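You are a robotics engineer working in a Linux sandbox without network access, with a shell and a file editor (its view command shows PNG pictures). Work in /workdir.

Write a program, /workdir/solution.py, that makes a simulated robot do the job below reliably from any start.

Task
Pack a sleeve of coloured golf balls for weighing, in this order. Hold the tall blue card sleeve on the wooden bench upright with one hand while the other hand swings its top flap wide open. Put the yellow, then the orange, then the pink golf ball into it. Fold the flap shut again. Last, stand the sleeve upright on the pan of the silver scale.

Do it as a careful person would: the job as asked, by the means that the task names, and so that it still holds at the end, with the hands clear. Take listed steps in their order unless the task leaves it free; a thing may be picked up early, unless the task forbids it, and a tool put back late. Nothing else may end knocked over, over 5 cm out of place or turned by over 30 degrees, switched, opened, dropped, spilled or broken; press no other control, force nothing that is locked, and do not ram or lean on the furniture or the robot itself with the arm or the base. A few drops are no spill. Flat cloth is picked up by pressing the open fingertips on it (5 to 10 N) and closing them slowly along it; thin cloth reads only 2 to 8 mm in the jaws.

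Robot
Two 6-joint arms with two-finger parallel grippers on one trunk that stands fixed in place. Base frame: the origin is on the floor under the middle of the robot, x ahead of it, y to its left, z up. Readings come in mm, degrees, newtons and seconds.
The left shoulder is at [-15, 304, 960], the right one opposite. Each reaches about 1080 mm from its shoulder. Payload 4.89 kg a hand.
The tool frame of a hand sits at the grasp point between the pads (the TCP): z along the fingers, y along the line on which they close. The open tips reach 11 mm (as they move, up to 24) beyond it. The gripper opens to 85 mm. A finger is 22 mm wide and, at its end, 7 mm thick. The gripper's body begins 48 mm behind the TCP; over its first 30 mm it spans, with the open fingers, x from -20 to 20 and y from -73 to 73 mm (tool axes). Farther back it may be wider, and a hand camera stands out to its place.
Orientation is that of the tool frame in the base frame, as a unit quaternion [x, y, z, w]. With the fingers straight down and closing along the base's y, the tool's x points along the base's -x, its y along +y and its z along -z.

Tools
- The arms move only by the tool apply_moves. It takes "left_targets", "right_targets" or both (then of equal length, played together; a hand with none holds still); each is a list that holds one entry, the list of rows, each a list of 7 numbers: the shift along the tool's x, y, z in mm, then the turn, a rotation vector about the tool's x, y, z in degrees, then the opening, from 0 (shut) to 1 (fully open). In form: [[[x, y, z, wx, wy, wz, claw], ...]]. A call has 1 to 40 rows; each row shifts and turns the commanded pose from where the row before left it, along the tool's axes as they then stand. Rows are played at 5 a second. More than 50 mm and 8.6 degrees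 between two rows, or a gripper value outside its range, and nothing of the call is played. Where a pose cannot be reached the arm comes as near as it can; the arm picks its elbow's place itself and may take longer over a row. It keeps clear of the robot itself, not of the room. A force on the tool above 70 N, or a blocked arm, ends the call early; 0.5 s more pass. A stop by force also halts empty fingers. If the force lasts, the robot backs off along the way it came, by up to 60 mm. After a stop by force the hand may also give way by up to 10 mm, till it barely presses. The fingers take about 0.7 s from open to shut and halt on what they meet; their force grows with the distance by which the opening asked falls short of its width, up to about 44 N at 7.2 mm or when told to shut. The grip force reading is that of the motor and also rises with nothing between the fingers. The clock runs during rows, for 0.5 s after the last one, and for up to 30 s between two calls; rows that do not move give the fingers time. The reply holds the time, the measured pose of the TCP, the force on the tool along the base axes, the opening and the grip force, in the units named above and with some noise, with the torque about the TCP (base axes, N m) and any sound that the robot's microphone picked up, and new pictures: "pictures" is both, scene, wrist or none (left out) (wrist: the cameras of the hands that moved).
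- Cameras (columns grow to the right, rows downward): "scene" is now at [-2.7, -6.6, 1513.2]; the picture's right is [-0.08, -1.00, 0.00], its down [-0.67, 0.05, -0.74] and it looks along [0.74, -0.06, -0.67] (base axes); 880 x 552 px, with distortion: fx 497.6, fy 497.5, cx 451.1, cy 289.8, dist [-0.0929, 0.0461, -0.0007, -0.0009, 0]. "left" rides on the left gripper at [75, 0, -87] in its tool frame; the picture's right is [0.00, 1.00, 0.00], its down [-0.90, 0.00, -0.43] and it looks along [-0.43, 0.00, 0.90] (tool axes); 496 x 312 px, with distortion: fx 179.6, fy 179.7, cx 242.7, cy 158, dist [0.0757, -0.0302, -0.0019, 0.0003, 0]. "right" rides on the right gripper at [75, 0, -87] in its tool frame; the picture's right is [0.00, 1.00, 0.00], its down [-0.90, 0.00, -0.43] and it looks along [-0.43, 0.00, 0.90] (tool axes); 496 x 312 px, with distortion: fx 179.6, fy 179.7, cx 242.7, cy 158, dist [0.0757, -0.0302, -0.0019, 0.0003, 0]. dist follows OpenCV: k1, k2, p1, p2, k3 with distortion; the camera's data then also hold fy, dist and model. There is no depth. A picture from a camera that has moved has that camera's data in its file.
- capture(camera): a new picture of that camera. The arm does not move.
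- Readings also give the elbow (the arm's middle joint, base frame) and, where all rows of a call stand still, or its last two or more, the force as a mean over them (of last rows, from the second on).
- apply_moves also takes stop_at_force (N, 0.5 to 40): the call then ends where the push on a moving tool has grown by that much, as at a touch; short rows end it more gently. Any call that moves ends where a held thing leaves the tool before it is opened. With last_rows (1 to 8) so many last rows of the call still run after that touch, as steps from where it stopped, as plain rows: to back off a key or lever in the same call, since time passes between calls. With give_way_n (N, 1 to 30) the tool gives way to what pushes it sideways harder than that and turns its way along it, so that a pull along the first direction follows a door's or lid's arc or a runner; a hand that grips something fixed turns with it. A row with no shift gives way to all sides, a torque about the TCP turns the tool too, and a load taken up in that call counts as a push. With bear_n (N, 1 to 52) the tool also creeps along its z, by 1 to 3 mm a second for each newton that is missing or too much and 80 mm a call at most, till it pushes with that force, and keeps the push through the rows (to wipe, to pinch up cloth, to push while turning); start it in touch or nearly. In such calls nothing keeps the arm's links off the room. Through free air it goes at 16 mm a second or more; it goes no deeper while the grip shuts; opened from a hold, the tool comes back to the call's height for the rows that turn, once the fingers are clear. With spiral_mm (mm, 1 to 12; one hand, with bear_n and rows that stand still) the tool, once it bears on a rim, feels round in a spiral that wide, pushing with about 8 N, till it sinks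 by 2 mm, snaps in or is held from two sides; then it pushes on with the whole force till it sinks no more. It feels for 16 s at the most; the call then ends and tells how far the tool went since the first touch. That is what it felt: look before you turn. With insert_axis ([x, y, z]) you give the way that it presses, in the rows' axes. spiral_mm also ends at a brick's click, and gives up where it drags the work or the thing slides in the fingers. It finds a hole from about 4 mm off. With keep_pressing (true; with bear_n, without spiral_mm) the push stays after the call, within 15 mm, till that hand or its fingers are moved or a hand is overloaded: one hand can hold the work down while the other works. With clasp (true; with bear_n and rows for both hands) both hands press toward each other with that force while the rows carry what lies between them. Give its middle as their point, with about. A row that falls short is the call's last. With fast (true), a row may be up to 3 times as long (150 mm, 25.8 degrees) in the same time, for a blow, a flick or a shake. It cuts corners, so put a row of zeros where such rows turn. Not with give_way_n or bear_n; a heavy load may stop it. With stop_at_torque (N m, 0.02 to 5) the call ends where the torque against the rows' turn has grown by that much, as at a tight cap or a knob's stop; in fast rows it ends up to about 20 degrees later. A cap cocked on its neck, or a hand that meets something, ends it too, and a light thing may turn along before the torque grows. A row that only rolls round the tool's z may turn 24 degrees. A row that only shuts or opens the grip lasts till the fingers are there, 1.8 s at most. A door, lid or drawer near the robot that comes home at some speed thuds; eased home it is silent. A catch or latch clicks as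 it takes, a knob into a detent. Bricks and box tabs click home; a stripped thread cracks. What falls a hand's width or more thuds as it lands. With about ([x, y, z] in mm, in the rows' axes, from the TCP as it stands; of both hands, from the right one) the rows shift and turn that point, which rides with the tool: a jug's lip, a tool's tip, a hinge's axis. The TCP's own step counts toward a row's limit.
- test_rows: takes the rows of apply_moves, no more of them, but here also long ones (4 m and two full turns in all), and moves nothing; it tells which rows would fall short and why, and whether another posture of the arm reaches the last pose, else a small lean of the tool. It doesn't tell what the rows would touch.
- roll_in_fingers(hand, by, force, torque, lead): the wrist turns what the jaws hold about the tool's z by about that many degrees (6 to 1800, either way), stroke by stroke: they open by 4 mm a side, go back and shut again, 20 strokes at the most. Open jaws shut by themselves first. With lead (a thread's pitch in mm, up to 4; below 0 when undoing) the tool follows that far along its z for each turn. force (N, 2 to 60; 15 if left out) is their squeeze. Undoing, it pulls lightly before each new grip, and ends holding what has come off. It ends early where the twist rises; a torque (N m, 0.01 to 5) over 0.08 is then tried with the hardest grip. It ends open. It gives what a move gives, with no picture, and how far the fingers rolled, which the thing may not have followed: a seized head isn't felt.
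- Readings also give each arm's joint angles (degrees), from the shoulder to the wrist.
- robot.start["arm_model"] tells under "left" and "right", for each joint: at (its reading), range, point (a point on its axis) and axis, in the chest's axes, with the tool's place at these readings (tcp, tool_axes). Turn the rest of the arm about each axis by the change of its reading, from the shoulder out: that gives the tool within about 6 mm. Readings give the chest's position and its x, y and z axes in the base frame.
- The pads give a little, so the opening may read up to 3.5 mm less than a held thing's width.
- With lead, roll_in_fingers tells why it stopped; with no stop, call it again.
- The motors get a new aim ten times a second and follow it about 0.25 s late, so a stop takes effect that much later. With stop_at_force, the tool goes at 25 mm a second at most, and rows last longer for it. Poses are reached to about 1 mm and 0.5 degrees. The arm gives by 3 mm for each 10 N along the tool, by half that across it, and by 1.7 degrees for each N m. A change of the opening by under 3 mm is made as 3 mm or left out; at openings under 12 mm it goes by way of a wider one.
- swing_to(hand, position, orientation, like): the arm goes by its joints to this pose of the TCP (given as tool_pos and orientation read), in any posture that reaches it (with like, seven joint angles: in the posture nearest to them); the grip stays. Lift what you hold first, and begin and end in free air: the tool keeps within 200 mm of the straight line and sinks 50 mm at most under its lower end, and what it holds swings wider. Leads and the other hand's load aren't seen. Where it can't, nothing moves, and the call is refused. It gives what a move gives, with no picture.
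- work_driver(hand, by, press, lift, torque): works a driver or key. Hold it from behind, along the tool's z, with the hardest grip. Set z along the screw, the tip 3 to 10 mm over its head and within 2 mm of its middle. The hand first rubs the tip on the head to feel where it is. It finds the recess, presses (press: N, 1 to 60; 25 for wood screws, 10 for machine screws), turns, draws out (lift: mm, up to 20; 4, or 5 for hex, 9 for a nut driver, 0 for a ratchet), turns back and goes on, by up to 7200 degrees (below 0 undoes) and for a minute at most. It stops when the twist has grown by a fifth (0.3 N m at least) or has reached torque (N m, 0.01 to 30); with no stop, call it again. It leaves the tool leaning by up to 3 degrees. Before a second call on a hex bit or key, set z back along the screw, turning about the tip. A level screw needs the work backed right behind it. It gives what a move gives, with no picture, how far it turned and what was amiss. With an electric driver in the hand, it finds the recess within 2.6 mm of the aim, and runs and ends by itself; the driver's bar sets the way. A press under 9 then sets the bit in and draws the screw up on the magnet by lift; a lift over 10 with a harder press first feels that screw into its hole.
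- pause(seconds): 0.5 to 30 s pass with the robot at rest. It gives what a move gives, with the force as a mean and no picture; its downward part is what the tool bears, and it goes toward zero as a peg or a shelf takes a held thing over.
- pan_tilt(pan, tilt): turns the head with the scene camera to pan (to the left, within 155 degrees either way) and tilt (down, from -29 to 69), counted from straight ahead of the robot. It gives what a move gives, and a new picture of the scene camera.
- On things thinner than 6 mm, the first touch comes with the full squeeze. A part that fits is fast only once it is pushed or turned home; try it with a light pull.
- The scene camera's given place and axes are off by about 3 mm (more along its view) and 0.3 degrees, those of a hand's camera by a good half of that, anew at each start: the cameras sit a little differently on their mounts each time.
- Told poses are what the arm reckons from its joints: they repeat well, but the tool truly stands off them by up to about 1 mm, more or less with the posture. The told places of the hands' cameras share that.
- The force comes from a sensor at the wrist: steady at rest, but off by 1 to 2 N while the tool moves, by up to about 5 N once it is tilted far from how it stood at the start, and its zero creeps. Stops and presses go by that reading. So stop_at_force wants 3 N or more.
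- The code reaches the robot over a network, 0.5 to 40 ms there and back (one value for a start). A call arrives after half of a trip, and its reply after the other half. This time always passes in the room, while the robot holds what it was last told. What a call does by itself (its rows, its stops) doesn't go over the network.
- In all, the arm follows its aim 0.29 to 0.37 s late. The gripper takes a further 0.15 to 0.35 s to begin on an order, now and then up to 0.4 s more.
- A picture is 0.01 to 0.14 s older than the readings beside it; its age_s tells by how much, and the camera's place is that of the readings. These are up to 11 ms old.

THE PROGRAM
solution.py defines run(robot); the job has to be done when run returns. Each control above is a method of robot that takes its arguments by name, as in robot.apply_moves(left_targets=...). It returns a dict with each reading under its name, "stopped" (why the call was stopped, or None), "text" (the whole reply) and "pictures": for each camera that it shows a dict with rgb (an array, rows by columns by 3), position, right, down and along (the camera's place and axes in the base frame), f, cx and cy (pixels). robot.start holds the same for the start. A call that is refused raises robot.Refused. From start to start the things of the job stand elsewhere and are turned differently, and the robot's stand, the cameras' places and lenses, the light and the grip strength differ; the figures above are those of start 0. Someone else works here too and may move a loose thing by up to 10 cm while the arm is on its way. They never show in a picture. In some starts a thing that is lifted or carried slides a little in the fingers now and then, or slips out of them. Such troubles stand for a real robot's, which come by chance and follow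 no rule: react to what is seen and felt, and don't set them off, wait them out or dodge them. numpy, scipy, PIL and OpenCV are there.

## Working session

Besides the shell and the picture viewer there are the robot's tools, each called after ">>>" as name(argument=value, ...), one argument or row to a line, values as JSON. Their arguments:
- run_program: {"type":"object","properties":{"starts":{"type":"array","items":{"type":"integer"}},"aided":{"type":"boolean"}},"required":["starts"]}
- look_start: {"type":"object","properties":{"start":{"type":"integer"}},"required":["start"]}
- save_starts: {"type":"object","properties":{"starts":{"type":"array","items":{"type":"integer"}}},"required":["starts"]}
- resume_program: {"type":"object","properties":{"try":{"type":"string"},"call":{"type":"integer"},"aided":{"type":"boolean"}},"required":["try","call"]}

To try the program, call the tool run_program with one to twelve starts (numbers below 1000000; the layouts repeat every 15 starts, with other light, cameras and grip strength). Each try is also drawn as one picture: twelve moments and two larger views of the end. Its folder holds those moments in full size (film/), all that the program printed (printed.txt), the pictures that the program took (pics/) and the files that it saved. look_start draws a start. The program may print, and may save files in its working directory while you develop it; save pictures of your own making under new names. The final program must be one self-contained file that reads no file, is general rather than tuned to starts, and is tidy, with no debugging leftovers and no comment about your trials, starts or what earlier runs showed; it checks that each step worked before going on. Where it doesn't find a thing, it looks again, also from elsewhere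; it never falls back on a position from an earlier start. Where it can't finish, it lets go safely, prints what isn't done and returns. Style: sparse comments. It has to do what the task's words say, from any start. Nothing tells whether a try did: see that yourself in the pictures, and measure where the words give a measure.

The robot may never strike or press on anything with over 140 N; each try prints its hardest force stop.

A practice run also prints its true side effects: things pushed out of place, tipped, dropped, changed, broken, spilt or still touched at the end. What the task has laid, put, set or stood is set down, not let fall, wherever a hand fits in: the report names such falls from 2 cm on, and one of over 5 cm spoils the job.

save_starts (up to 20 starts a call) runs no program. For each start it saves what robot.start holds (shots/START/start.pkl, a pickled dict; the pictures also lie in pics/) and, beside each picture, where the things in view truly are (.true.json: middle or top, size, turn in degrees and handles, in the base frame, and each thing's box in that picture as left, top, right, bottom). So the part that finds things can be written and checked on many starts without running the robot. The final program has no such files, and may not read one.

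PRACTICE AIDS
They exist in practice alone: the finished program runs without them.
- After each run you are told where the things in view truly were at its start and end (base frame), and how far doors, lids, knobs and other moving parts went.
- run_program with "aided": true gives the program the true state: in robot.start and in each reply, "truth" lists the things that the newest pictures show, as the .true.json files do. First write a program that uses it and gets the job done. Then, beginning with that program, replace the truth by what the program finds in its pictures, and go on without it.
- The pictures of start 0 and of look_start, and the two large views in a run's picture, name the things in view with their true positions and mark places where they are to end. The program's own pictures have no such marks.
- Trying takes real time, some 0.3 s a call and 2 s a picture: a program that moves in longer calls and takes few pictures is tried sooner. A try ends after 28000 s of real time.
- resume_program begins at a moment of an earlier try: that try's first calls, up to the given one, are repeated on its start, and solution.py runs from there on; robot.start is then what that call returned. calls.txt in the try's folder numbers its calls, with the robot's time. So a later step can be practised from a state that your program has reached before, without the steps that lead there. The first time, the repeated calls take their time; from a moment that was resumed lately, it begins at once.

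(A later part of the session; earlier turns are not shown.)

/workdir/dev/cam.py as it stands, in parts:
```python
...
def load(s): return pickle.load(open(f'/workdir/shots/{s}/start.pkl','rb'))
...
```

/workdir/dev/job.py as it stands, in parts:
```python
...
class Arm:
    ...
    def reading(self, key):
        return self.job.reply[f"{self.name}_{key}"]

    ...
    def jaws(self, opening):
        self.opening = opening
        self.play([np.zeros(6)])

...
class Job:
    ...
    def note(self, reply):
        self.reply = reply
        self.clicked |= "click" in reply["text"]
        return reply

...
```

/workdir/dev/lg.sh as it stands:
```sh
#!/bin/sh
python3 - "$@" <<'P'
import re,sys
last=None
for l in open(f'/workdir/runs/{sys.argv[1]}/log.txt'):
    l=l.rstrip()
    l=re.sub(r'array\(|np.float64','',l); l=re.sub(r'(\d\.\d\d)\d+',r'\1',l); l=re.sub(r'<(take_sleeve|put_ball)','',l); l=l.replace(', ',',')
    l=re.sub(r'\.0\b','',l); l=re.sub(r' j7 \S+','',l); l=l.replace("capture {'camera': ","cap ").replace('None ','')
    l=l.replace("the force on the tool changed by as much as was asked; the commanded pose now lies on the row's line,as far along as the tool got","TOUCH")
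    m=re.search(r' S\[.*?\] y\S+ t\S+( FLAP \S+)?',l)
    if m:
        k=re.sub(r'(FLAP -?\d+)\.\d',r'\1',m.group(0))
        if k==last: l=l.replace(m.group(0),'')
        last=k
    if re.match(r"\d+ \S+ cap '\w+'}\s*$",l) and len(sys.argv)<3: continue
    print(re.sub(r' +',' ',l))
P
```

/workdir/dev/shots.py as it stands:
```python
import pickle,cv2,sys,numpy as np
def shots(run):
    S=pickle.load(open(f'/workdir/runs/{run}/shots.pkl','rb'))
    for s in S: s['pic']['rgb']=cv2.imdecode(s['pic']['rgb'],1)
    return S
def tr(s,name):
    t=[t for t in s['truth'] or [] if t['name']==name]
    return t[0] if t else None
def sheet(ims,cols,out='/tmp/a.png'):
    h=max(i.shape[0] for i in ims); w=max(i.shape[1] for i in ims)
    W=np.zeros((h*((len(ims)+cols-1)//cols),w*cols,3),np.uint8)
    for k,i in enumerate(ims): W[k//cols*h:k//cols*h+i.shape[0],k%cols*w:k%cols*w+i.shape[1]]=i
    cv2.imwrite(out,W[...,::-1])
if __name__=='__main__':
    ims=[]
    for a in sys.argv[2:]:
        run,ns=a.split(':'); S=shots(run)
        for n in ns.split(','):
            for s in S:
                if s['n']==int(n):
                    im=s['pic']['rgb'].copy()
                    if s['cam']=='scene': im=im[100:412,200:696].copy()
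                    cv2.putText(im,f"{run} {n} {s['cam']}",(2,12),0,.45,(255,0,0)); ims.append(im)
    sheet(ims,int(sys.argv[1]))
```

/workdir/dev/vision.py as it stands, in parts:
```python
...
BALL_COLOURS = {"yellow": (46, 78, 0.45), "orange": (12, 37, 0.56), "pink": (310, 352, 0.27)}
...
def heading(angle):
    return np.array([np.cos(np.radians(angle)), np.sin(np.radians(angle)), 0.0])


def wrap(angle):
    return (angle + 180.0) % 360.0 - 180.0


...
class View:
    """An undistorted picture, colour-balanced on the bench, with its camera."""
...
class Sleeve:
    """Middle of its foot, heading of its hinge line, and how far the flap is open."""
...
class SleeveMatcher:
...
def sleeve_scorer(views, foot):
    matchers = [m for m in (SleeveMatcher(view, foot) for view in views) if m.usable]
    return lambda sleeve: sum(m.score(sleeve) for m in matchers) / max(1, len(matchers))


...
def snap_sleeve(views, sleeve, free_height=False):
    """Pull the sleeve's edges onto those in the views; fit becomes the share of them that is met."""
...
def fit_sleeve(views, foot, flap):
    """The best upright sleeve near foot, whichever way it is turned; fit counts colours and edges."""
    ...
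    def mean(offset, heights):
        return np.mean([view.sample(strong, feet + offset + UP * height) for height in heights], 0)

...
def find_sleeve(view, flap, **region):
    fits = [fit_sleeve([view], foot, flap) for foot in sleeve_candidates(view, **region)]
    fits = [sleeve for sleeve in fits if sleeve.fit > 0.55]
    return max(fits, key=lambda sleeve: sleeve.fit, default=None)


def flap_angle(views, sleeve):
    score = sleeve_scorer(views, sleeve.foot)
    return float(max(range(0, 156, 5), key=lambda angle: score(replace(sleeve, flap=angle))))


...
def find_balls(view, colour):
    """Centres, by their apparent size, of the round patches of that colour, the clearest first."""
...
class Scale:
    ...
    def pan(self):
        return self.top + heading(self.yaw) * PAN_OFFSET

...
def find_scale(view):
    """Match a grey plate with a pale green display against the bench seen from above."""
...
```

```bash
cd /workdir; python3 dev/an.py 014
```

```text
014_start22 
014_start37 
014_start48 
014_start59 
014_start64 
014_start71 62 jaws<put_ball heard: thud
```

```bash
cd /workdir; dev/lg.sh 014_start64 | sed -n '18,200p' | cut -c1-170; python3 - <<'E'
import sys; sys.path.insert(0,'dev')
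from shots import *
print([(s['n'],s['cam'],s['where'][0]) for s in shots('014_start64')])
E
```

```text
13 20.8 carry_sleeve right [582.5,-396.6,980.8] F[-0.3,0.2,-2.7] w44.8/17.8
15 24.2 carry_sleeve right [577.8,-268.4,981.4] F[-0.5,0.4,-2.6] w44.8/18.2
17 26 touch<carry_sleeve right [577.9,-268.6,973.8] F[-1,0.5,-1.2] w44.8/18.1 ["stopped in row 6 (right hand): TOUCH"]
18 30 view_sleeve<open_flap left [557.5,-128.1,1093.1] F[0.1,-3.4,1.2] w85.1/0.1
20 31.5 view_sleeve<open_flap left [572.4,-232.2,1118.5] F[0.4,-3.7,1] w85.1/0.2
 fit_sleeve [] -> Sleeve(foot=[ 579.2,-259.7, 900. ]),yaw=(97.30),flap=45,fit=(0.87))
22 34.5 open_flap left [537.3,-251.3,1109.3] F[0.5,-3.2,1.3] w0/30.1
23 40 open_flap left [616.2,-240.4,1070.3] F[-1.1,-4.7,2.6] w0/29.9
24 41.8 open_flap left [576.3,-212.8,1119.6] F[1.1,-4.2,1.2] w0/29.7
25 43.2 view_sleeve<open_flap left [560.9,-131.4,1092.9] F[0.7,-4.7,0.9] w85.1/0
27 44.8 view_sleeve<open_flap left [575.6,-234.4,1118.4] F[0.4,-3.3,1.3] w85.1/0
 flap_angle [] -> 145
 ball_on_bench ['yellow'] -> [626.7 83.5 931. ]
30 47.7 pick_ball left [627.1,82.9,1059.8] F[-0.1,0,0.6] w68/0.1
 ball_on_bench ['yellow'] -> [620.5 78.6 930.6]
32 49 pick_ball left [620.8,79.1,990.5] F[0.4,0,0.6] w68/0
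 ball_on_bench ['yellow'] -> [620.5 78.5 932.8]
34 50 pick_ball left [620.7,78.5,968.5] F[-0.2,-0.4,0.4] w68/0
35 51.8 touch<pick_ball left [620.7,78.4,941.1] F[0,-0.3,1] w68/0.1
37 53.9 jaws<pick_ball left [620.5,78.1,942.2] F[-0.3,-0.7,2.6] w42.4/36.2
38 55.3 put_ball left [620.5,78.5,991.5] F[0.2,0,-1.3] w42.4/36
39 58.1 put_ball left [568.5,-185.6,1087.8] F[0,-3.1,0.3] w42.4/36.1
41 60.5 put_ball left [576,-255.3,1064] F[0,-3.8,1.1] w42.4/36.6
43 61.8 jaws left [576.1,-255.4,1064] F[0.2,-3.2,1.5] w51.1/0
44 62.8 put_ball left [576.7,-255.1,1086] F[-0.3,-3.3,0.9] w51.1/0
45 64.4 put_ball left [578.1,-250.3,1102.9] F[0.5,-3.5,0.2] w85.1/0
47 65.8 put_ball left [566.7,-170.2,1113.2] F[0.2,-4,0.8] w85.1/0
 ball_on_bench ['orange'] -> [626.4 187.8 931. ]
49 68.8 pick_ball left [626.1,187.7,1062.3] F[-0.5,-0.3,-0.4] w68/0
 ball_on_bench ['orange'] -> [620.5 181.8 929.8]
51 70 pick_ball left [619.9,181.8,989.6] F[-0.1,0.2,0.6] w68/0.1
 ball_on_bench ['orange'] -> [620.3 181.5 932.4]
53 71.1 pick_ball left [620.9,181.5,967.2] F[0.1,-0.1,0.6] w68/0.1
54 72.9 touch<pick_ball left [620.8,181.6,941.3] F[0.2,-0.3,0.3] w68/0
56 75.1 jaws<pick_ball left [620.2,181.5,942.4] F[-0.5,-0.2,3] w42.4/36.8
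57 76.5 put_ball left [620.1,181,991.3] F[0,0,-1.1] w42.4/36.2
58 79.9 put_ball left [570.5,-185.4,1088.6] F[0.2,-2.9,0.8] w42.4/36.6
60 82.3 put_ball left [577.1,-254.8,1063] F[0.6,-3.4,3.6] w42.4/36.4
62 83.6 jaws left [577,-254.7,1061.9] F[0.6,-3.8,1.5] w51.1/0
63 84.6 put_ball left [577.3,-254.8,1084.9] F[0,-3.3,1.3] w51.1/0.1
64 85.6 put_ball left [577.8,-249.4,1103.3] F[0.1,-3.3,0.8] w85.1/0
66 87 put_ball left [566.8,-170.7,1113.7] F[0.2,-4.3,1.3] w85.1/0
 ball_on_bench ['pink'] -> [626.9 291.4 931. ]
68 90.4 pick_ball left [626.2,290.9,1059.9] F[-0.3,-0.6,0.1] w68/0
 ball_on_bench ['pink'] -> [620.7 283.8 932.2]
70 91.6 pick_ball left [620.7,283.7,992.6] F[-0.1,0.3,0.6] w68/0.1
 ball_on_bench ['pink'] -> [620.8 283.7 933.3]
72 92.7 pick_ball left [620.3,283.4,968.2] F[0,-0.3,0.8] w68/0.1
73 94.5 touch<pick_ball left [621.4,284.2,942.2] F[-0.2,-0.3,0.4] w68/0
75 96.6 jaws<pick_ball left [621.2,284.2,942.4] F[-0.7,-0.1,0.7] w42.4/36
76 98 put_ball left [621.3,284.2,992.6] F[0,0.1,-1.1] w42.4/36.3
77 102.2 put_ball left [567.4,-185.8,1086.7] F[0.2,-2.4,0.7] w42.4/36.3
79 104.6 put_ball left [577,-254.6,1062.4] F[0.7,-3.2,1.1] w42.4/36.8
81 105.9 jaws left [577.1,-254.6,1062.5] F[0.6,-3.2,1.6] w51.1/0.3
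82 106.9 put_ball left [577,-254.5,1084.4] F[0.7,-3.3,1] w51.1/0
83 107.9 put_ball left [577.6,-250.5,1102.9] F[0.5,-3.8,1.1] w85.1/0
85 109.3 put_ball left [566.1,-170.4,1113.6] F[0.3,-3.9,1.2] w85.1/0
86 111.3 shut_flap left [656.1,-188.4,1116.1] F[0.5,-4.4,1.7] w0/30.1
87 113.1 shut_flap left [660.7,-222.7,1032.8] F[1.2,-3.6,2.2] w0/30
88 117.8 shut_flap left [578,-239.7,1080.7] F[20,-0.2,23] w0/30.2
[(2, 'scene', 'search'), (3, 'scene', 'search'), (4, 'scene', 'search'), (6, 'right', 'grasp_sleeve'), (8, 'right', 'grasp_sleeve'), (10, 'right', 'grasp_sleeve'), (14, 'right', 'carry_sleeve'), (16, 'right', 'carry_sleeve'), (19, 'left', 'view_sleeve'), (21, 'left', 'view_sleeve'), (26, 'left', 'view_sleeve'), (28, 'left', 'view_sleeve'), (29, 'scene', 'pick_ball'), (31, 'left', 'pick_ball'), (33, 'left', 'pick_ball'), (36, 'left', 'pick_ball'), (40, 'left', 'put_ball'), (42, 'left', 'put_ball'), (46, 'left', 'put_ball'), (48, 'scene', 'pick_ball'), (50, 'left', 'pick_ball'), (52, 'left', 'pick_ball'), (55, 'left', 'pick_ball'), (59, 'left', 'put_ball'), (61, 'left', 'put_ball'), (65, 'left', 'put_ball'), (67, 'scene', 'pick_ball'), (69, 'left', 'pick_ball'), (71, 'left', 'pick_ball'), (74, 'left', 'pick_ball'), (78, 'left', 'put_ball'), (80, 'left', 'put_ball'), (84, 'left', 'put_ball')]
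```

```bash
cd /workdir; python3 dev/shots.py 3 014_start64:40,42,46,59,61,65,78,80,84; ls runs/014_start64/film
```

```text
00_0s.png
01_6s.png
02_14s.png
03_31s.png
04_45s.png
05_55s.png
06_66s.png
07_71s.png
08_82s.png
09_98s.png
10_111s.png
11_118s.png
```

View /tmp/a.png

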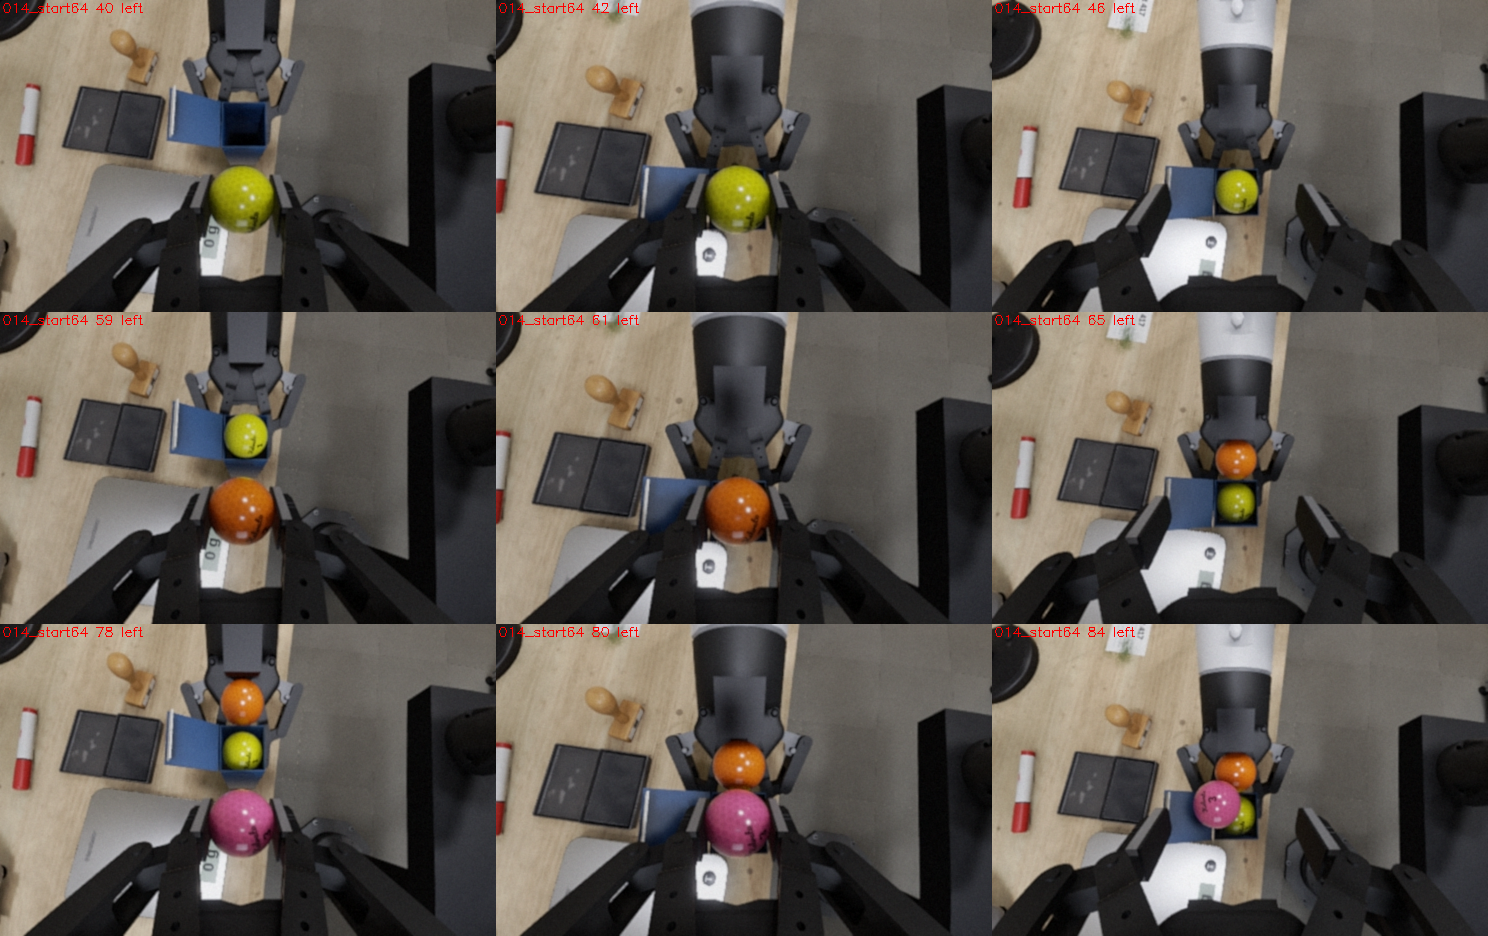

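```bash
cd /workdir; python3 - <<'E'
import sys,glob,pickle,re,numpy as np
for r in sorted(glob.glob('runs/01[1-4]*')):
    S=pickle.load(open(r+'/shots.pkl','rb'))
    seq=[];
    for s in S:
        st=s['state']; w=st['right_grip_width']
        if w<60 and s['where'][0] in('carry_sleeve','view_sleeve','put_ball'):
            k=f"{w}/{st['right_finger_force']:.0f}"
            if not seq or seq[-1][1].split('/')[0]!=str(w): seq.append((s['n'],k))
    L=open(r+'/log.txt').read()
    lf=re.findall(r'left .* w0\.0/(\S+)',L)[0]
    m=re.findall(r'jaws<grasp\S* right (\[.*?\]) F.* w4.* S(\[.*?\]) y(\S+)',L)
    d=''
    if m:
        p,s,y=m[-1]; p=np.array(eval(p)); s=np.array(eval(s)); d=f"short {np.linalg.norm((p-s)[:2]):.1f}"
    print(r[5:],'max',lf,d,' '.join(f'{n}:{k}' for n,k in seq),'thuds',L.count('thud'))
E
```

```text
011_start1 max 25.0 short 11.6 14:45.2/16 32:45.6/16 64:45.2/15 83:46.2/18 thuds 0
012_start0 max 35.4 short 9.8 14:45.9/21 65:47.3/26 thuds 0
012_start2 max 28.4 short 11.2 14:45.9/14 65:46.9/17 thuds 0
012_start3 max 22.1 short 10.2 14:46.1/15 65:46.8/19 thuds 2
012_start4 max 31.6 short 12.0 14:46.0/15 65:46.8/22 thuds 0
012_start5 max 29.2 short 10.5 14:46.0/14 66:47.3/18 100:46.8/17 thuds 0
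012_start6 max 18.3 short 7.8 14:46.0/10 66:46.8/12 thuds 1
013_start10 max 26.0 short 10.6 14:45.9/13 66:46.8/15 thuds 1
013_start11 max 24.5 short 11.7 14:46.0/17 65:46.8/20 thuds 0
013_start12 max 30.3 short 12.9 14:46.0/18 66:46.7/22 thuds 0
013_start13 max 21.2 short 9.7 14:46.5/13 16:46.0/12 65:46.8/14 thuds 0
013_start14 max 30.5 short 13.1 14:46.1/18 65:46.7/25 thuds 1
013_start15 max 18.7 short 8.1 14:46.5/11 19:45.9/10 65:47.1/13 92:46.8/13 thuds 0
013_start16 max 27.5 short 11.0 14:46.0/14 83:46.9/16 thuds 0
013_start17 max 22.4 short 13.2 14:45.9/12 65:46.9/14 thuds 0
013_start8 max 32.6 short 9.4 14:45.6/19 65:46.8/23 thuds 0
013_start9 max 19.5 short 11.8 14:46.1/14 66:46.8/16 thuds 0
014_start22 max 25.8  14:45.9/12 66:46.8/16 thuds 0
014_start37 max 35.1  14:45.1/19 66:46.4/23 thuds 0
014_start48 max 21.3  14:46.1/14 65:46.8/16 thuds 0
014_start59 max 24.7  14:45.6/18 65:46.7/24 thuds 0
014_start64 max 30.1  14:44.8/18 thuds 0
014_start71 max 19.3  14:45.9/14 65:46.8/16 thuds 1
```

```bash
cd /workdir; cat > dev/x1.py <<'E'

def run(robot):
    job=Job(robot); a=job.right
    for c in (49,48,47,46,45,44,43,41.5,38):
        a.jaws(54); a.jaws(c); job.note(robot.pause(seconds=0.5))
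        print(c,a.width,a.reading('finger_force'),a.reading('contact_force'))
    for c0,c in ((41.5,45),(41.5,46),(41.5,47),(41.5,48)):
        a.jaws(c0); w=a.width; a.jaws(c); job.note(robot.pause(seconds=0.5))
        print(c0,w,c,a.width,a.reading('finger_force'),a.reading('contact_force'))
E
cat dev/vision.py dev/job.py dev/x1.py > solution.py
```

```text
(no output)
```

>>> resume_program(
  try="014_start64",
  call=17,
  aided=true,
)

```text
start 64: the program ran to its end; ended at 72 s after 39 calls; force stops 0; side effects: sleeve broken; picture: runs/015_start64/film.png
truly, at the start (base frame, mm): ball sleeve middle [592.0, -391.0, 966.0], turned 36.0 degrees; sleeve end flap middle [594.0, -394.0, 1052.0], turned to 44.8 degrees (shut 0.0, open 150.0); golf ball middle [619.0, 78.0, 935.0], turned -100.0 degrees; golf ball middle [619.0, 180.0, 935.0], turned -110.0 degrees; golf ball middle [619.0, 283.0, 935.0], turned -79.0 degrees; kitchen scale pan top [708.0, -120.0, 918.0], turned -90.0 degrees
truly, at the end (base frame, mm): ball sleeve middle [576.0, -256.0, 966.0], turned 98.0 degrees; sleeve end flap middle [580.0, -255.0, 1052.0], turned to 43.9 degrees (shut 0.0, open 150.0); golf ball middle [619.0, 78.0, 935.0], turned -100.0 degrees; golf ball middle [619.0, 180.0, 935.0], turned -110.0 degrees; golf ball middle [619.0, 283.0, 935.0], turned -79.0 degrees; kitchen scale pan top [708.0, -120.0, 918.0], turned -90.0 degrees; kitchen scale tare button middle [604.0, -175.0, 919.0], slid to -0.0 (shut 0.0, open 2.0); kitchen scale middle [690.0, -120.0, 909.0], turned -90.0 degrees; ink pad middle [795.0, -275.0, 908.0], turned -90.0 degrees; rubber stamp middle [770.0, -380.0, 939.0], turned -99.0 degrees; marker pen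 middle [930.0, -250.0, 909.0], turned 102.0 degrees; sphere case hook middle [603.0, 494.0, 930.0], turned to 0.0 degrees (shut 0.0, open 60.0); tester lever middle [725.0, 630.0, 1183.0], turned to -0.0 degrees (shut 0.0, open 55.0); sphere case lid middle [648.0, 460.0, 957.0], turned to -0.0 degrees (shut 0.0, open 110.0); golf ball middle [721.0, 78.0, 935.0], turned -112.0 degrees; label printer power button middle [890.0, -49.0, 983.0], slid to -0.0 (shut 0.0, open 2.0)
truly, parts that move: sleeve end flap turns from 0 (shut) to 150 (open) degrees: 44.8 at the start, 43.9 to 44.8 on the way, 43.9 at the end; sphere case hook turns from 0 (shut) to 60 (open) degrees: 0 at the start, 0 to 0 on the way, 0 at the end; tester lever turns from 0 (shut) to 55 (open) degrees: -0 at the start, -0 to -0 on the way, -0 at the end; sphere case lid turns from 0 (shut) to 110 (open) degrees: -0 at the start, -0 to -0 on the way, -0 at the end; kitchen scale tare button slides from 0 (shut) to 2 (open) mm: -0 at the start, -0 to -0 on the way, -0 at the end; right test bench drawer slides from 0 (shut) to 415 (open) mm: 0 at the start, 0 to 0 on the way, 0 at the end; label printer power button slides from 0 (shut) to 2 (open) mm: -0 at the start, -0 to -0 on the way, -0 at the end
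49 48.8 0.1 [-0.7, 0.5, -2.2]
48 47.7 0.0 [-0.8, 0.6, -2.1]
47 46.7 0.1 [-0.9, 0.4, -2.0]
46 46.0 0.1 [-0.6, 0.4, -2.1]
45 45.6 2.3 [-0.7, 0.5, -2.1]
44 44.5 0.0 [-0.6, 0.4, -2.1]
43 43.1 0.2 [-0.7, 0.6, -2.2]
41.5 42.8 3.6 [-0.5, 0.4, -1.6]
38 42.0 23.2 [-0.5, 0.5, -2.0]
41.5 42.8 45 45.2 0.1 [-0.6, 0.4, -2.2]
41.5 42.8 46 46.4 0.1 [-0.6, 0.4, -2.0]
41.5 42.8 47 47.7 0.1 [-0.7, 0.5, -2.1]
41.5 42.0 48 48.5 0.1 [-0.5, -0.3, -2.0]
```

```bash
cd /workdir; cat > dev/x1.py <<'E'

def run(robot):
    job=Job(robot); a=job.right
    for c in (50,49,48.5,48,47.5,47,48,47,46.5,47,46,47,47.5):
        a.jaws(54); a.jaws(c); w=a.width,a.reading('finger_force'); job.note(robot.pause(seconds=1))
        print(c,w,a.width,a.reading('finger_force'),a.reading('contact_force'),[t['centre']+t['size'] for t in job.reply.get('truth',[]) if t['name']=='ball sleeve'])
E
cat dev/vision.py dev/job.py dev/x1.py > solution.py
```

```text
(no output)
```

>>> resume_program(
  try="014_start64",
  call=10,
  aided=true,
)

```text
start 64: the program ran to its end; ended at 67 s after 39 calls; force stops 0; side effects: none; picture: runs/016_start64/film.png
truly, at the start (base frame, mm): ball sleeve middle [592.0, -391.0, 966.0], turned 36.0 degrees; sleeve end flap middle [594.0, -394.0, 1052.0], turned to 44.8 degrees (shut 0.0, open 150.0); golf ball middle [619.0, 78.0, 935.0], turned -100.0 degrees; golf ball middle [619.0, 180.0, 935.0], turned -110.0 degrees; golf ball middle [619.0, 283.0, 935.0], turned -79.0 degrees; kitchen scale pan top [708.0, -120.0, 918.0], turned -90.0 degrees
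truly, at the end (base frame, mm): ball sleeve middle [592.0, -391.0, 966.0], turned 36.0 degrees; sleeve end flap middle [595.0, -394.0, 1052.0], turned to 44.7 degrees (shut 0.0, open 150.0); golf ball middle [619.0, 78.0, 935.0], turned -100.0 degrees; golf ball middle [619.0, 180.0, 935.0], turned -110.0 degrees; golf ball middle [619.0, 283.0, 935.0], turned -79.0 degrees; kitchen scale pan top [708.0, -120.0, 918.0], turned -90.0 degrees; rubber stamp middle [770.0, -380.0, 939.0], turned -99.0 degrees; kitchen scale tare button middle [604.0, -175.0, 919.0], slid to -0.0 (shut 0.0, open 2.0); ink pad middle [795.0, -275.0, 908.0], turned -90.0 degrees; kitchen scale middle [690.0, -120.0, 909.0], turned -90.0 degrees; right test bench drawer middle [715.0, -604.0, 777.0], slid to 0.0 (shut 0.0, open 415.0); index card middle [830.0, -600.0, 900.0], turned 90.0 degrees; steel wash bowl middle [690.0, -740.0, 938.0], turned 90.0 degrees; sphere case hook middle [603.0, 494.0, 930.0], turned to 0.0 degrees (shut 0.0, open 60.0); tester lever middle [725.0, 630.0, 1183.0], turned to -0.0 degrees (shut 0.0, open 55.0); sphere case lid middle [648.0, 460.0, 957.0], turned to -0.0 degrees (shut 0.0, open 110.0)
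truly, parts that move: sleeve end flap turns from 0 (shut) to 150 (open) degrees: 44.8 at the start, 44.7 to 44.8 on the way, 44.7 at the end; sphere case hook turns from 0 (shut) to 60 (open) degrees: 0 at the start, 0 to 0 on the way, 0 at the end; tester lever turns from 0 (shut) to 55 (open) degrees: -0 at the start, -0 to -0 on the way, -0 at the end; sphere case lid turns from 0 (shut) to 110 (open) degrees: -0 at the start, -0 to -0 on the way, -0 at the end; kitchen scale tare button slides from 0 (shut) to 2 (open) mm: -0 at the start, -0 to -0 on the way, -0 at the end; right test bench drawer slides from 0 (shut) to 415 (open) mm: 0 at the start, 0 to 0 on the way, 0 at the end
50 (50.0, 0.0) 50.0 0.0 [-0.9, -0.3, -1.6] [[592.0, -391.0, 966.0, 47.0, 47.0, 133.0]]
49 (49.2, 0.0) 49.2 0.1 [-1.0, -0.5, -1.8] [[592.0, -391.0, 966.0, 47.0, 47.0, 133.0]]
48.5 (48.1, 0.0) 48.1 0.1 [-0.8, -0.4, -1.5] [[592.0, -391.0, 966.0, 47.0, 47.0, 133.0]]
48 (48.1, 0.1) 48.1 0.0 [-0.8, -0.4, -1.7] [[592.0, -391.0, 966.0, 47.0, 47.0, 133.0]]
47.5 (47.1, 0.1) 47.1 0.1 [-0.8, -0.2, -1.6] [[592.0, -391.0, 966.0, 47.0, 47.0, 133.0]]
47 (47.1, 0.1) 47.1 0.1 [-0.7, -0.2, -1.6] [[592.0, -391.0, 966.0, 47.0, 47.0, 133.0]]
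48 (48.1, 0.0) 48.1 0.0 [-0.7, -0.4, -1.6] [[592.0, -391.0, 966.0, 47.0, 47.0, 133.0]]
47 (47.1, 0.1) 47.1 0.1 [-0.6, -0.3, -1.6] [[592.0, -391.0, 966.0, 47.0, 47.0, 133.0]]
46.5 (46.7, 1.8) 46.7 1.3 [-0.9, -0.3, -1.8] [[592.0, -391.0, 967.0, 47.0, 47.0, 133.0]]
47 (47.7, 0.1) 47.7 0.0 [-0.7, -0.3, -1.7] [[592.0, -391.0, 966.0, 47.0, 47.0, 133.0]]
46 (46.7, 2.6) 46.7 2.5 [-0.6, -0.3, -1.7] [[592.0, -391.0, 967.0, 47.0, 47.0, 133.0]]
47 (47.7, 0.1) 47.7 0.0 [-0.7, -0.2, -1.6] [[592.0, -391.0, 966.0, 47.0, 47.0, 133.0]]
47.5 (47.7, 0.1) 47.7 0.0 [-0.6, -0.3, -1.8] [[592.0, -391.0, 966.0, 47.0, 47.0, 133.0]]
```

```bash
cd /workdir; cat > dev/x1.py <<'E'

def run(robot):
    job=Job(robot); a=job.right
    for c in (46,45.5,46,45,46,44.5,46,44,46,43.5,46,43,46,42,46,45):
        a.jaws(54); a.jaws(c); w=a.width,a.reading('finger_force'); job.note(robot.pause(seconds=2))
        print(c,w,a.width,a.reading('finger_force'),a.reading('contact_force'))
E
cat dev/vision.py dev/job.py dev/x1.py > solution.py
```

```text
(no output)
```

>>> resume_program(
  try="014_start64",
  call=10,
)

```text
start 64: the program ran to its end; ended at 97 s after 48 calls; force stops 0; side effects: sleeve broken; picture: runs/017_start64/film.png
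truly, at the start (base frame, mm): ball sleeve middle [592.0, -391.0, 966.0], turned 36.0 degrees; sleeve end flap middle [594.0, -394.0, 1052.0], turned to 44.8 degrees (shut 0.0, open 150.0); golf ball middle [619.0, 78.0, 935.0], turned -100.0 degrees; golf ball middle [619.0, 180.0, 935.0], turned -110.0 degrees; golf ball middle [619.0, 283.0, 935.0], turned -79.0 degrees; kitchen scale pan top [708.0, -120.0, 918.0], turned -90.0 degrees
truly, at the end (base frame, mm): ball sleeve middle [593.0, -390.0, 966.0], turned 36.0 degrees; sleeve end flap middle [595.0, -393.0, 1051.0], turned to 42.5 degrees (shut 0.0, open 150.0); golf ball middle [619.0, 78.0, 935.0], turned -100.0 degrees; golf ball middle [619.0, 180.0, 935.0], turned -110.0 degrees; golf ball middle [619.0, 283.0, 935.0], turned -79.0 degrees; kitchen scale pan top [708.0, -120.0, 918.0], turned -90.0 degrees; rubber stamp middle [770.0, -380.0, 939.0], turned -99.0 degrees; kitchen scale tare button middle [604.0, -175.0, 919.0], slid to -0.0 (shut 0.0, open 2.0); ink pad middle [795.0, -275.0, 908.0], turned -90.0 degrees; kitchen scale middle [690.0, -120.0, 909.0], turned -90.0 degrees; right test bench drawer middle [715.0, -604.0, 777.0], slid to 0.0 (shut 0.0, open 415.0); index card middle [830.0, -600.0, 900.0], turned 90.0 degrees; steel wash bowl middle [690.0, -740.0, 938.0], turned 90.0 degrees; sphere case hook middle [603.0, 494.0, 930.0], turned to 0.0 degrees (shut 0.0, open 60.0); tester lever middle [725.0, 630.0, 1183.0], turned to -0.0 degrees (shut 0.0, open 55.0); sphere case lid middle [648.0, 460.0, 957.0], turned to -0.0 degrees (shut 0.0, open 110.0)
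truly, parts that move: sleeve end flap turns from 0 (shut) to 150 (open) degrees: 44.8 at the start, 42.5 to 44.8 on the way, 42.5 at the end; kitchen scale tare button slides from 0 (shut) to 2 (open) mm: -0 at the start, -0 to -0 on the way, -0 at the end; right test bench drawer slides from 0 (shut) to 415 (open) mm: 0 at the start, 0 to 0 on the way, 0 at the end; sphere case hook turns from 0 (shut) to 60 (open) degrees: 0 at the start, 0 to 0 on the way, 0 at the end; tester lever turns from 0 (shut) to 55 (open) degrees: -0 at the start, -0 to -0 on the way, -0 at the end; sphere case lid turns from 0 (shut) to 110 (open) degrees: -0 at the start, -0 to -0 on the way, -0 at the end
46 (46.7, 1.3) 46.7 1.1 [-0.9, -0.4, -1.7]
45.5 (46.7, 3.0) 46.7 3.2 [-1.0, -0.4, -1.7]
46 (46.7, 1.2) 46.7 0.8 [-1.0, -0.4, -1.7]
45 (46.4, 4.6) 46.4 4.6 [-0.9, -0.3, -1.7]
46 (46.7, 1.6) 46.7 1.6 [-0.9, -0.4, -1.7]
44.5 (46.4, 8.6) 46.4 8.7 [-0.7, -0.3, -1.6]
46 (46.7, 3.1) 46.7 3.0 [-0.8, -0.3, -1.7]
44 (46.0, 9.1) 46.0 9.3 [-0.8, -0.3, -1.7]
46 (46.7, 1.2) 46.7 0.7 [-0.7, -0.4, -1.6]
43.5 (46.0, 12.1) 46.0 12.2 [-0.7, -0.4, -1.4]
46 (46.7, 1.5) 46.7 1.5 [-0.6, -0.2, -1.6]
43 (46.0, 13.4) 46.0 13.7 [-0.7, -0.5, -1.6]
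46 (46.7, 1.1) 46.7 1.9 [-0.7, -0.4, -1.7]
42 (45.6, 19.8) 45.6 15.7 [-0.7, -0.4, 1.3]
46 (46.4, 1.7) 46.4 2.1 [-0.9, 0.1, -1.7]
45 (47.7, 2.5) 45.2 0.0 [-1.0, 0.2, -1.5]
```

```bash
cd /workdir; python3 - <<'E'
import sys; sys.path.insert(0,'dev')
from shots import *
ims=[]
for r in ['012_start0','012_start2','012_start6','013_start10','013_start13','013_start15','014_start22','014_start71']:
    S=[s for s in shots(r) if s['where'][0]=='put_ball']
    for s in S[2::3]:
        ims.append(cv2.resize(s['pic']['rgb'][130:250,185:305],None,fx=2,fy=2,interpolation=cv2.INTER_CUBIC))
sheet(ims,6)
E
```

```text
(no output)
```

View /tmp/a.png

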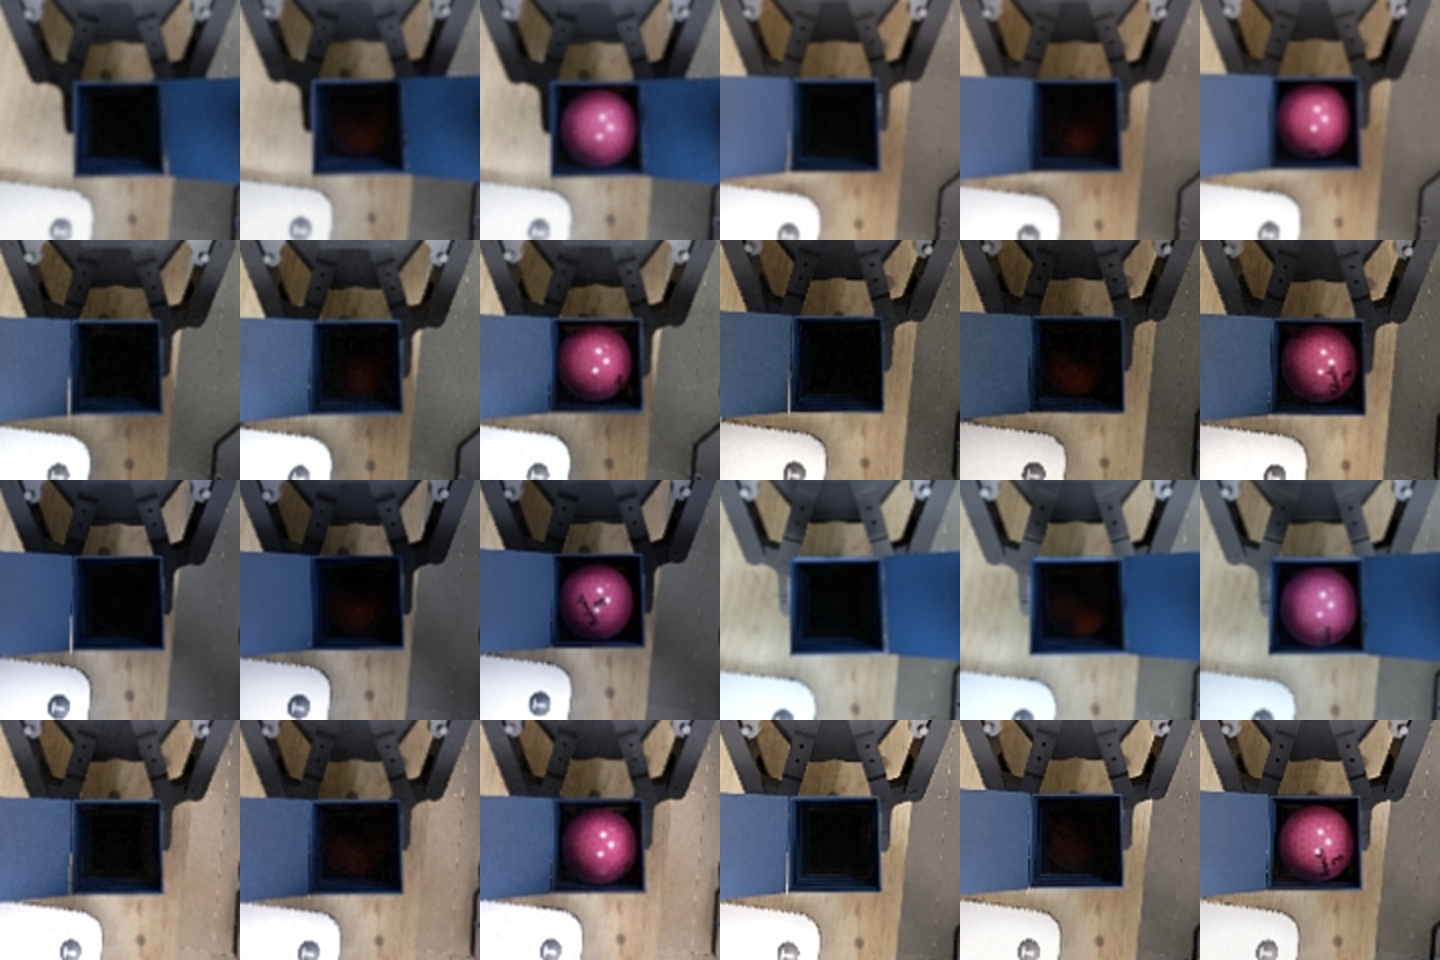

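```bash
cd /workdir; cat > dev/t5.py <<'E'
import sys,glob; sys.path.insert(0,'dev')
from shots import *
exec(open('dev/vision.py').read())
np.set_printoptions(precision=1,suppress=True,linewidth=200)
E={}
def add(k,v): E.setdefault(k,[]).append(v)
for r in sorted(glob.glob('runs/01[1-3]*')):
    S=shots(r[5:]); pk=[s for s in S if s['where'][0]=='pick_ball' and s['cam']=='left']; pt=[s for s in S if s['where'][0]=='put_ball']
    for i,c in enumerate(BALL_COLOURS):
        vs=[View(s['pic']) for s in pk[3*i:3*i+3]]; B=np.array([t['centre'] for t in pk[3*i+1]['truth'] if t['name']=='golf ball'])
        cs=[find_balls(v,c)[0] for v in vs]; b=B[np.linalg.norm(B-cs[1],axis=1).argmin()]
        for k in range(3): add(f'pick{k}',cs[k]-b)
        A=0;y=0
        for v,p in list(zip(vs,cs))[:2]:
            d=(p-v.eye)/np.linalg.norm(p-v.eye); M=np.eye(3)-np.outer(d,d); A=A+M; y=y+M@v.eye
        add('tri',np.linalg.solve(A,y)-b)
        s=pt[3*i]; B=np.array([t['centre'] for t in s['truth'] if t['name']=='golf ball']); f=find_balls(View(s['pic']),c)[0]; add('jaws',f-B[np.linalg.norm(B-f,axis=1).argmin()])
        s=pt[3*i+2]; f=find_balls(View(s['pic']),c); t=tr(s,'ball sleeve')
        if f: add('in '+c,f[0]-[*t['centre'][:2],900])
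    g=[s for s in S if s['where'][0]=='grasp_sleeve'][:3]; t=tr(g[0],'ball sleeve'); true=Sleeve(np.array([*t['centre'][:2],900.]),t['yaw'])
    V=[View(s['pic']) for s in g]
    def err(q): return np.r_[(q.foot-true.foot)@heading(true.yaw),(q.foot-true.foot)@true.front,wrap(q.yaw-true.yaw),q.fit*100]
    a=fit_sleeve(V[:1],true.foot+[5,5,0],45); add('above',err(a)); b=snap_sleeve(V[:2],a); add('both',err(b)); add('near',err(snap_sleeve(V[1:2],b))); add('close',err(snap_sleeve(V[2:],b)))
    for k,v in (('near',V[1]),('close',V[2])):
        sc=sleeve_scorer([v],b.foot); add(k+' colour',[100*sc(replace(b,foot=b.foot+d)) for d in (0,b.front*8,b.front*15,b.front*40,heading(b.yaw)*20,-heading(b.yaw)*20)])
    vw=[s for s in S if s['where'][0]=='view_sleeve']
    for k in range(0,6,2):
        t=tr(vw[k],'ball sleeve'); fl=tr(vw[k],'sleeve end flap')['now']; true=Sleeve(np.array([*t['centre'][:2],900.]),t['yaw'],fl); V=[View(s['pic']) for s in vw[k:k+2]]
        g0=replace(true,foot=true.foot+[2,-2,0],yaw=true.yaw+1)
        add(f'left{k} obl',err(snap_sleeve(V[:1],g0))); add(f'left{k} both',err(snap_sleeve(V,g0))); add(f'flap{k}',[flap_angle(V[:1],g0)-fl,flap_angle(V,g0)-fl])
for k,v in E.items():
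    v=np.array(v); print(k,len(v),'mean',v.mean(0),'min',v.min(0),'max',v.max(0))
E
python3 dev/t5.py
```

```text
pick0 51 mean [-0.6  0.8 -1.8] min [-4.5 -2.3 -6.4] max [2.1 3.7 6.2]
pick1 51 mean [-0.4  0.6 -0.2] min [-4.1 -2.2 -4. ] max [1.9 3.4 5.6]
pick2 51 mean [-0.5  1.1 -0.2] min [-4.5 -1.8 -3.5] max [1.7 3.9 5.2]
tri 51 mean [-0.4 -0.5  2. ] min [-4.2 -2.9 -3.5] max [2.  2.3 6.4]
jaws 51 mean [-0.3  0.1 -2.1] min [-4.2 -1.5 -5.7] max [1.9 2.  3.3]
in orange 17 mean [ 235.5 -155.8  -63. ] min [ 119.5 -272.5 -345.4] max [ 431.5 -122.9   12.6]
in pink 17 mean [-1.  -0.3 93.4] min [-6.6 -4.1 51.5] max [  3.2   3.  135.3]
above 17 mean [ 0.4 -0.9 -0.7 85.8] min [-2.5 -3.1 -2.9 78.5] max [ 3.   1.5  0.3 93.4]
both 17 mean [ 0.  -0.9 -0.8 93.4] min [-3.5 -3.  -2.5 86.8] max [  3.1   1.    0.4 100. ]
near 17 mean [-0.3 -0.7 -0.6 89.6] min [-4.9 -2.8 -3.9 78.3] max [  3.7   2.3   2.  100. ]
close 17 mean [-0.6 -0.6 -1.  86. ] min [-4.7 -3.4 -9.4 69. ] max [ 4.4  3.3 10.8 95.2]
near colour 17 mean [ 65.4  46.8  27.5 -33.3  52.1  43.7] min [ 41.8  24.2   9.1 -57.5   8.7   4.1] max [88.4 81.5 77.7 63.  77.8 69.6]
close colour 17 mean [ 39.5  26.3  12.8 -27.4  30.1  16.9] min [ 15.4  12.4  -1.4 -40.9 -20.4 -18. ] max [65.6 45.  23.6 18.  58.1 37.3]
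left0 obl 17 mean [-1.9 -0.5  1.1 91. ] min [-5.6 -3.7 -5.8 81.2] max [ 3.5  2.7  3.9 98.2]
left0 both 17 mean [-1.5 -0.1  0.  86.7] min [-3.2 -2.8 -7.3 73.2] max [ 1.9  3.5  5.6 96. ]
flap0 17 mean [-3.6 -4.4] min [-14.4 -14.4] max [0.7 0.7]
left2 obl 17 mean [-1.3  0.7  0.3 89.1] min [-4.1 -1.7 -1.9 79.5] max [ 3.4  3.7  1.5 94.7]
left2 both 17 mean [-1.6  0.8  0.6 86.7] min [-3.8 -2.2 -2.1 78.4] max [ 2.4  3.4  1.9 90.2]
flap2 17 mean [-3.8 -3.8] min [-11.6 -11.6] max [6.1 6.1]
left4 obl 17 mean [-2.2  0.5 -0.6 96.5] min [-5.3 -2.3 -2.1 73.2] max [  3.5   3.9   0.7 100. ]
left4 both 17 mean [-1.7  0.6 -0.6 93.1] min [-3.5 -2.1 -2.3 75. ] max [ 0.9  4.   0.3 99.1]
flap4 17 mean [2.6 2.1] min [0. 0.] max [10.  5.]
```

```bash
cd /workdir; for r in runs/01[1-4]*; do echo $(basename $r) $(grep -E 'touch<carry' $r/log.txt | sed -E 's/.*right \[[^,]*, [^,]*, ([0-9.]+)\].*/\1/') '|' $(grep -E 'touch<shut' $r/log.txt | sed -E 's/.*left \[[^,]*, [^,]*, ([0-9.]+)\].*/\1/')  $(grep -c click $r/log.txt) '|' $(grep -E '^[0-9]+ [0-9.]+ open_flap' $r/log.txt | head -2| sed -E 's/.*F(\[[^]]*\]).*/\1/') $(grep flap_angle $r/log.txt | sed 's/.*> //'); done; python3 - <<'E'
import sys,glob; sys.path.insert(0,'dev')
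from shots import *
exec(open('dev/vision.py').read())
np.set_printoptions(precision=0,suppress=True,linewidth=200)
ims=[]
for r in sorted(glob.glob('runs/01[1-3]*')):
    S=shots(r[5:]); s=S[-1]; v=View(s['pic']); sc=find_scale(v); pan=tr(s,'kitchen scale pan')['top']; t=tr(s,'ball sleeve'); foot=np.array([*t['centre'][:2],918.])
    out=[]
    for w in (v,View(S[-2]['pic'])):
        f=find_sleeve(w,0,xs=(pan[0]-130,pan[0]+130),ys=(pan[1]-130,pan[1]+130),z=918.); out.append(f and np.r_[(f.foot-foot)[:2],f.fit*100])
    print(r[5:],sc and (sc.pan-pan,sc.yaw),out)
E
```

```text
011_start1 973.2 973.5 991.4 | 1057.0 1 | [-1.0, 0.1, -2.1] [-1.6, -0.5, -2.3] 150.0 0.0
012_start0 973.2 991.0 | 1058.1 1 | [-0.9, 0.5, 1.0] [0.1, 1.2, 1.7] 150.0 0.0
012_start2 972.5 990.5 | 1057.0 1 | [0.7, -1.6, 0.3] [0.3, -1.3, -0.2] 145.0 0.0
012_start3 972.8 990.9 | 1057.3 1 | [0.0, 1.4, -0.7] [-0.7, 1.6, -0.6] 150.0 0.0
012_start4 972.6 990.6 | 1056.9 1 | [1.8, 0.0, -0.1] [1.1, -0.7, -0.1] 155.0 5.0
012_start5 973.2 990.9 | 1057.1 1 | [0.0, -1.6, 0.9] [-0.5, -2.0, 0.5] 150.0 5.0
012_start6 972.5 991.1 | 1057.0 1 | [1.1, 1.2, 0.1] [1.0, 0.8, 0.3] 150.0 5.0
013_start10 972.8 990.6 | 1057.5 1 | [1.0, 0.1, 0.7] [-0.5, -0.1, 1.8] 155.0 5.0
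013_start11 973.8 991.6 | 1057.5 1 | [0.4, -1.7, -2.8] [0.2, -2.0, -3.0] 145.0 0.0
013_start12 973.4 991.5 | 1057.0 1 | [1.3, 1.8, 2.6] [0.7, 1.9, 2.9] 150.0 0.0
013_start13 974.7 992.5 | 1057.7 1 | [1.3, -0.4, -0.7] [-0.6, -1.0, 0.2] 150.0 5.0
013_start14 973.8 991.3 | 1056.6 1 | [-0.6, 1.1, -2.0] [-1.5, 0.6, -2.4] 145.0 0.0
013_start15 972.8 991.1 | 1057.3 1 | [-1.8, 0.3, 0.7] [-1.3, 0.8, 1.2] 155.0 10.0
013_start16 973.8 977.8 995.5 | 1057.4 1 | [0.6, 0.9, -1.2] [-1.2, 0.9, -0.4] 150.0 0.0
013_start17 972.7 990.6 | 1057.2 1 | [3.3, 1.1, -0.8] [1.9, 0.8, -0.3] 150.0 5.0
013_start8 973.2 991.6 | 1056.7 1 | [-0.3, 1.6, 0.9] [-1.7, 1.4, 1.1] 150.0 0.0
013_start9 973.5 991.7 | 1057.2 1 | [-0.3, -4.0, -1.9] [-2.0, -3.9, -0.6] 150.0 5.0
014_start22 972.9 991.0 | 1056.7 1 | [-0.9, 1.4, -0.3] [-3.3, 1.4, 0.6] 150.0 5.0
014_start37 972.8 990.7 | 1057.3 1 | [0.9, -0.7, -0.4] [-0.3, -0.8, 1.3] 150.0 0.0
014_start48 973.1 990.6 | 1057.3 1 | [0.1, 0.1, -0.8] [-0.9, 0.2, -1.2] 155.0 10.0
014_start59 972.8 996.4 | 1056.9 1 | [0.4, -0.3, 1.0] [0.8, 0.0, 1.2] 145.0 0.0
014_start64 973.8 | 0 | [0.5, -3.2, 1.3] [-1.1, -4.7, 2.6] 145.0
014_start71 972.5 990.5 | 1057.0 1 | [1.5, -1.8, -2.1] [0.6, -1.7, -2.0] 150.0 0.0
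011_start1 (array([-2.,  0.,  0.]), 0.0) [array([-0., -1., 87.]), array([  0.,  -2., 112.])]
012_start0 (array([-4.,  2.,  0.]), 0.0) [array([-2.,  2., 91.]), array([  1.,   3., 114.])]
012_start2 (array([ 6., -2.,  0.]), 0.0) [array([ 6., -1., 89.]), array([ -2.,   1., 116.])]
012_start3 (array([ 0., -4.,  0.]), 0.0) [array([-2., -2., 91.]), array([  1.,  -4., 115.])]
012_start4 (array([2., 2., 0.]), 0.0) [array([-0.,  1., 87.]), array([  0.,  -1., 114.])]
012_start5 (array([-2.,  4.,  0.]), 0.0) [array([-1.,  3., 87.]), array([  3.,  -0., 116.])]
012_start6 (array([-6.,  0.,  0.]), 0.0) [array([-7., -0., 85.]), array([  2.,   3., 112.])]
013_start10 (array([8., 0., 0.]), 0.0) [array([ 9.,  2., 93.]), array([  2.,   1., 116.])]
013_start11 (array([4., 4., 0.]), 0.0) [array([ 5.,  4., 86.]), array([  1.,  -2., 112.])]
013_start12 (array([-2., -2.,  0.]), 0.0) [array([-3., -4., 84.]), array([ 0., -2., 90.])]
013_start13 (array([-6.,  6.,  0.]), 0.0) [array([-11.,   8.,  85.]), array([  6.,   5., 111.])]
013_start14 (array([ 2., -2.,  0.]), 0.0) [array([ 1., -1., 88.]), array([ -1.,  -4., 113.])]
013_start15 (array([ 0., -2.,  0.]), 0.0) [array([-1., -1., 90.]), array([  1.,   3., 107.])]
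013_start16 (array([6., 0., 0.]), 0.0) [array([ 6.,  1., 86.]), array([  3.,   1., 112.])]
013_start17 (array([-2.,  2.,  0.]), 0.0) [array([-4., -0., 89.]), array([  0.,  -5., 113.])]
013_start8 (array([6., 0., 0.]), 0.0) [array([ 4., -1., 87.]), array([  5.,   4., 108.])]
013_start9 (array([ 2., -2.,  0.]), 0.0) [array([-1., -1., 87.]), array([-2., -0., 90.])]
```

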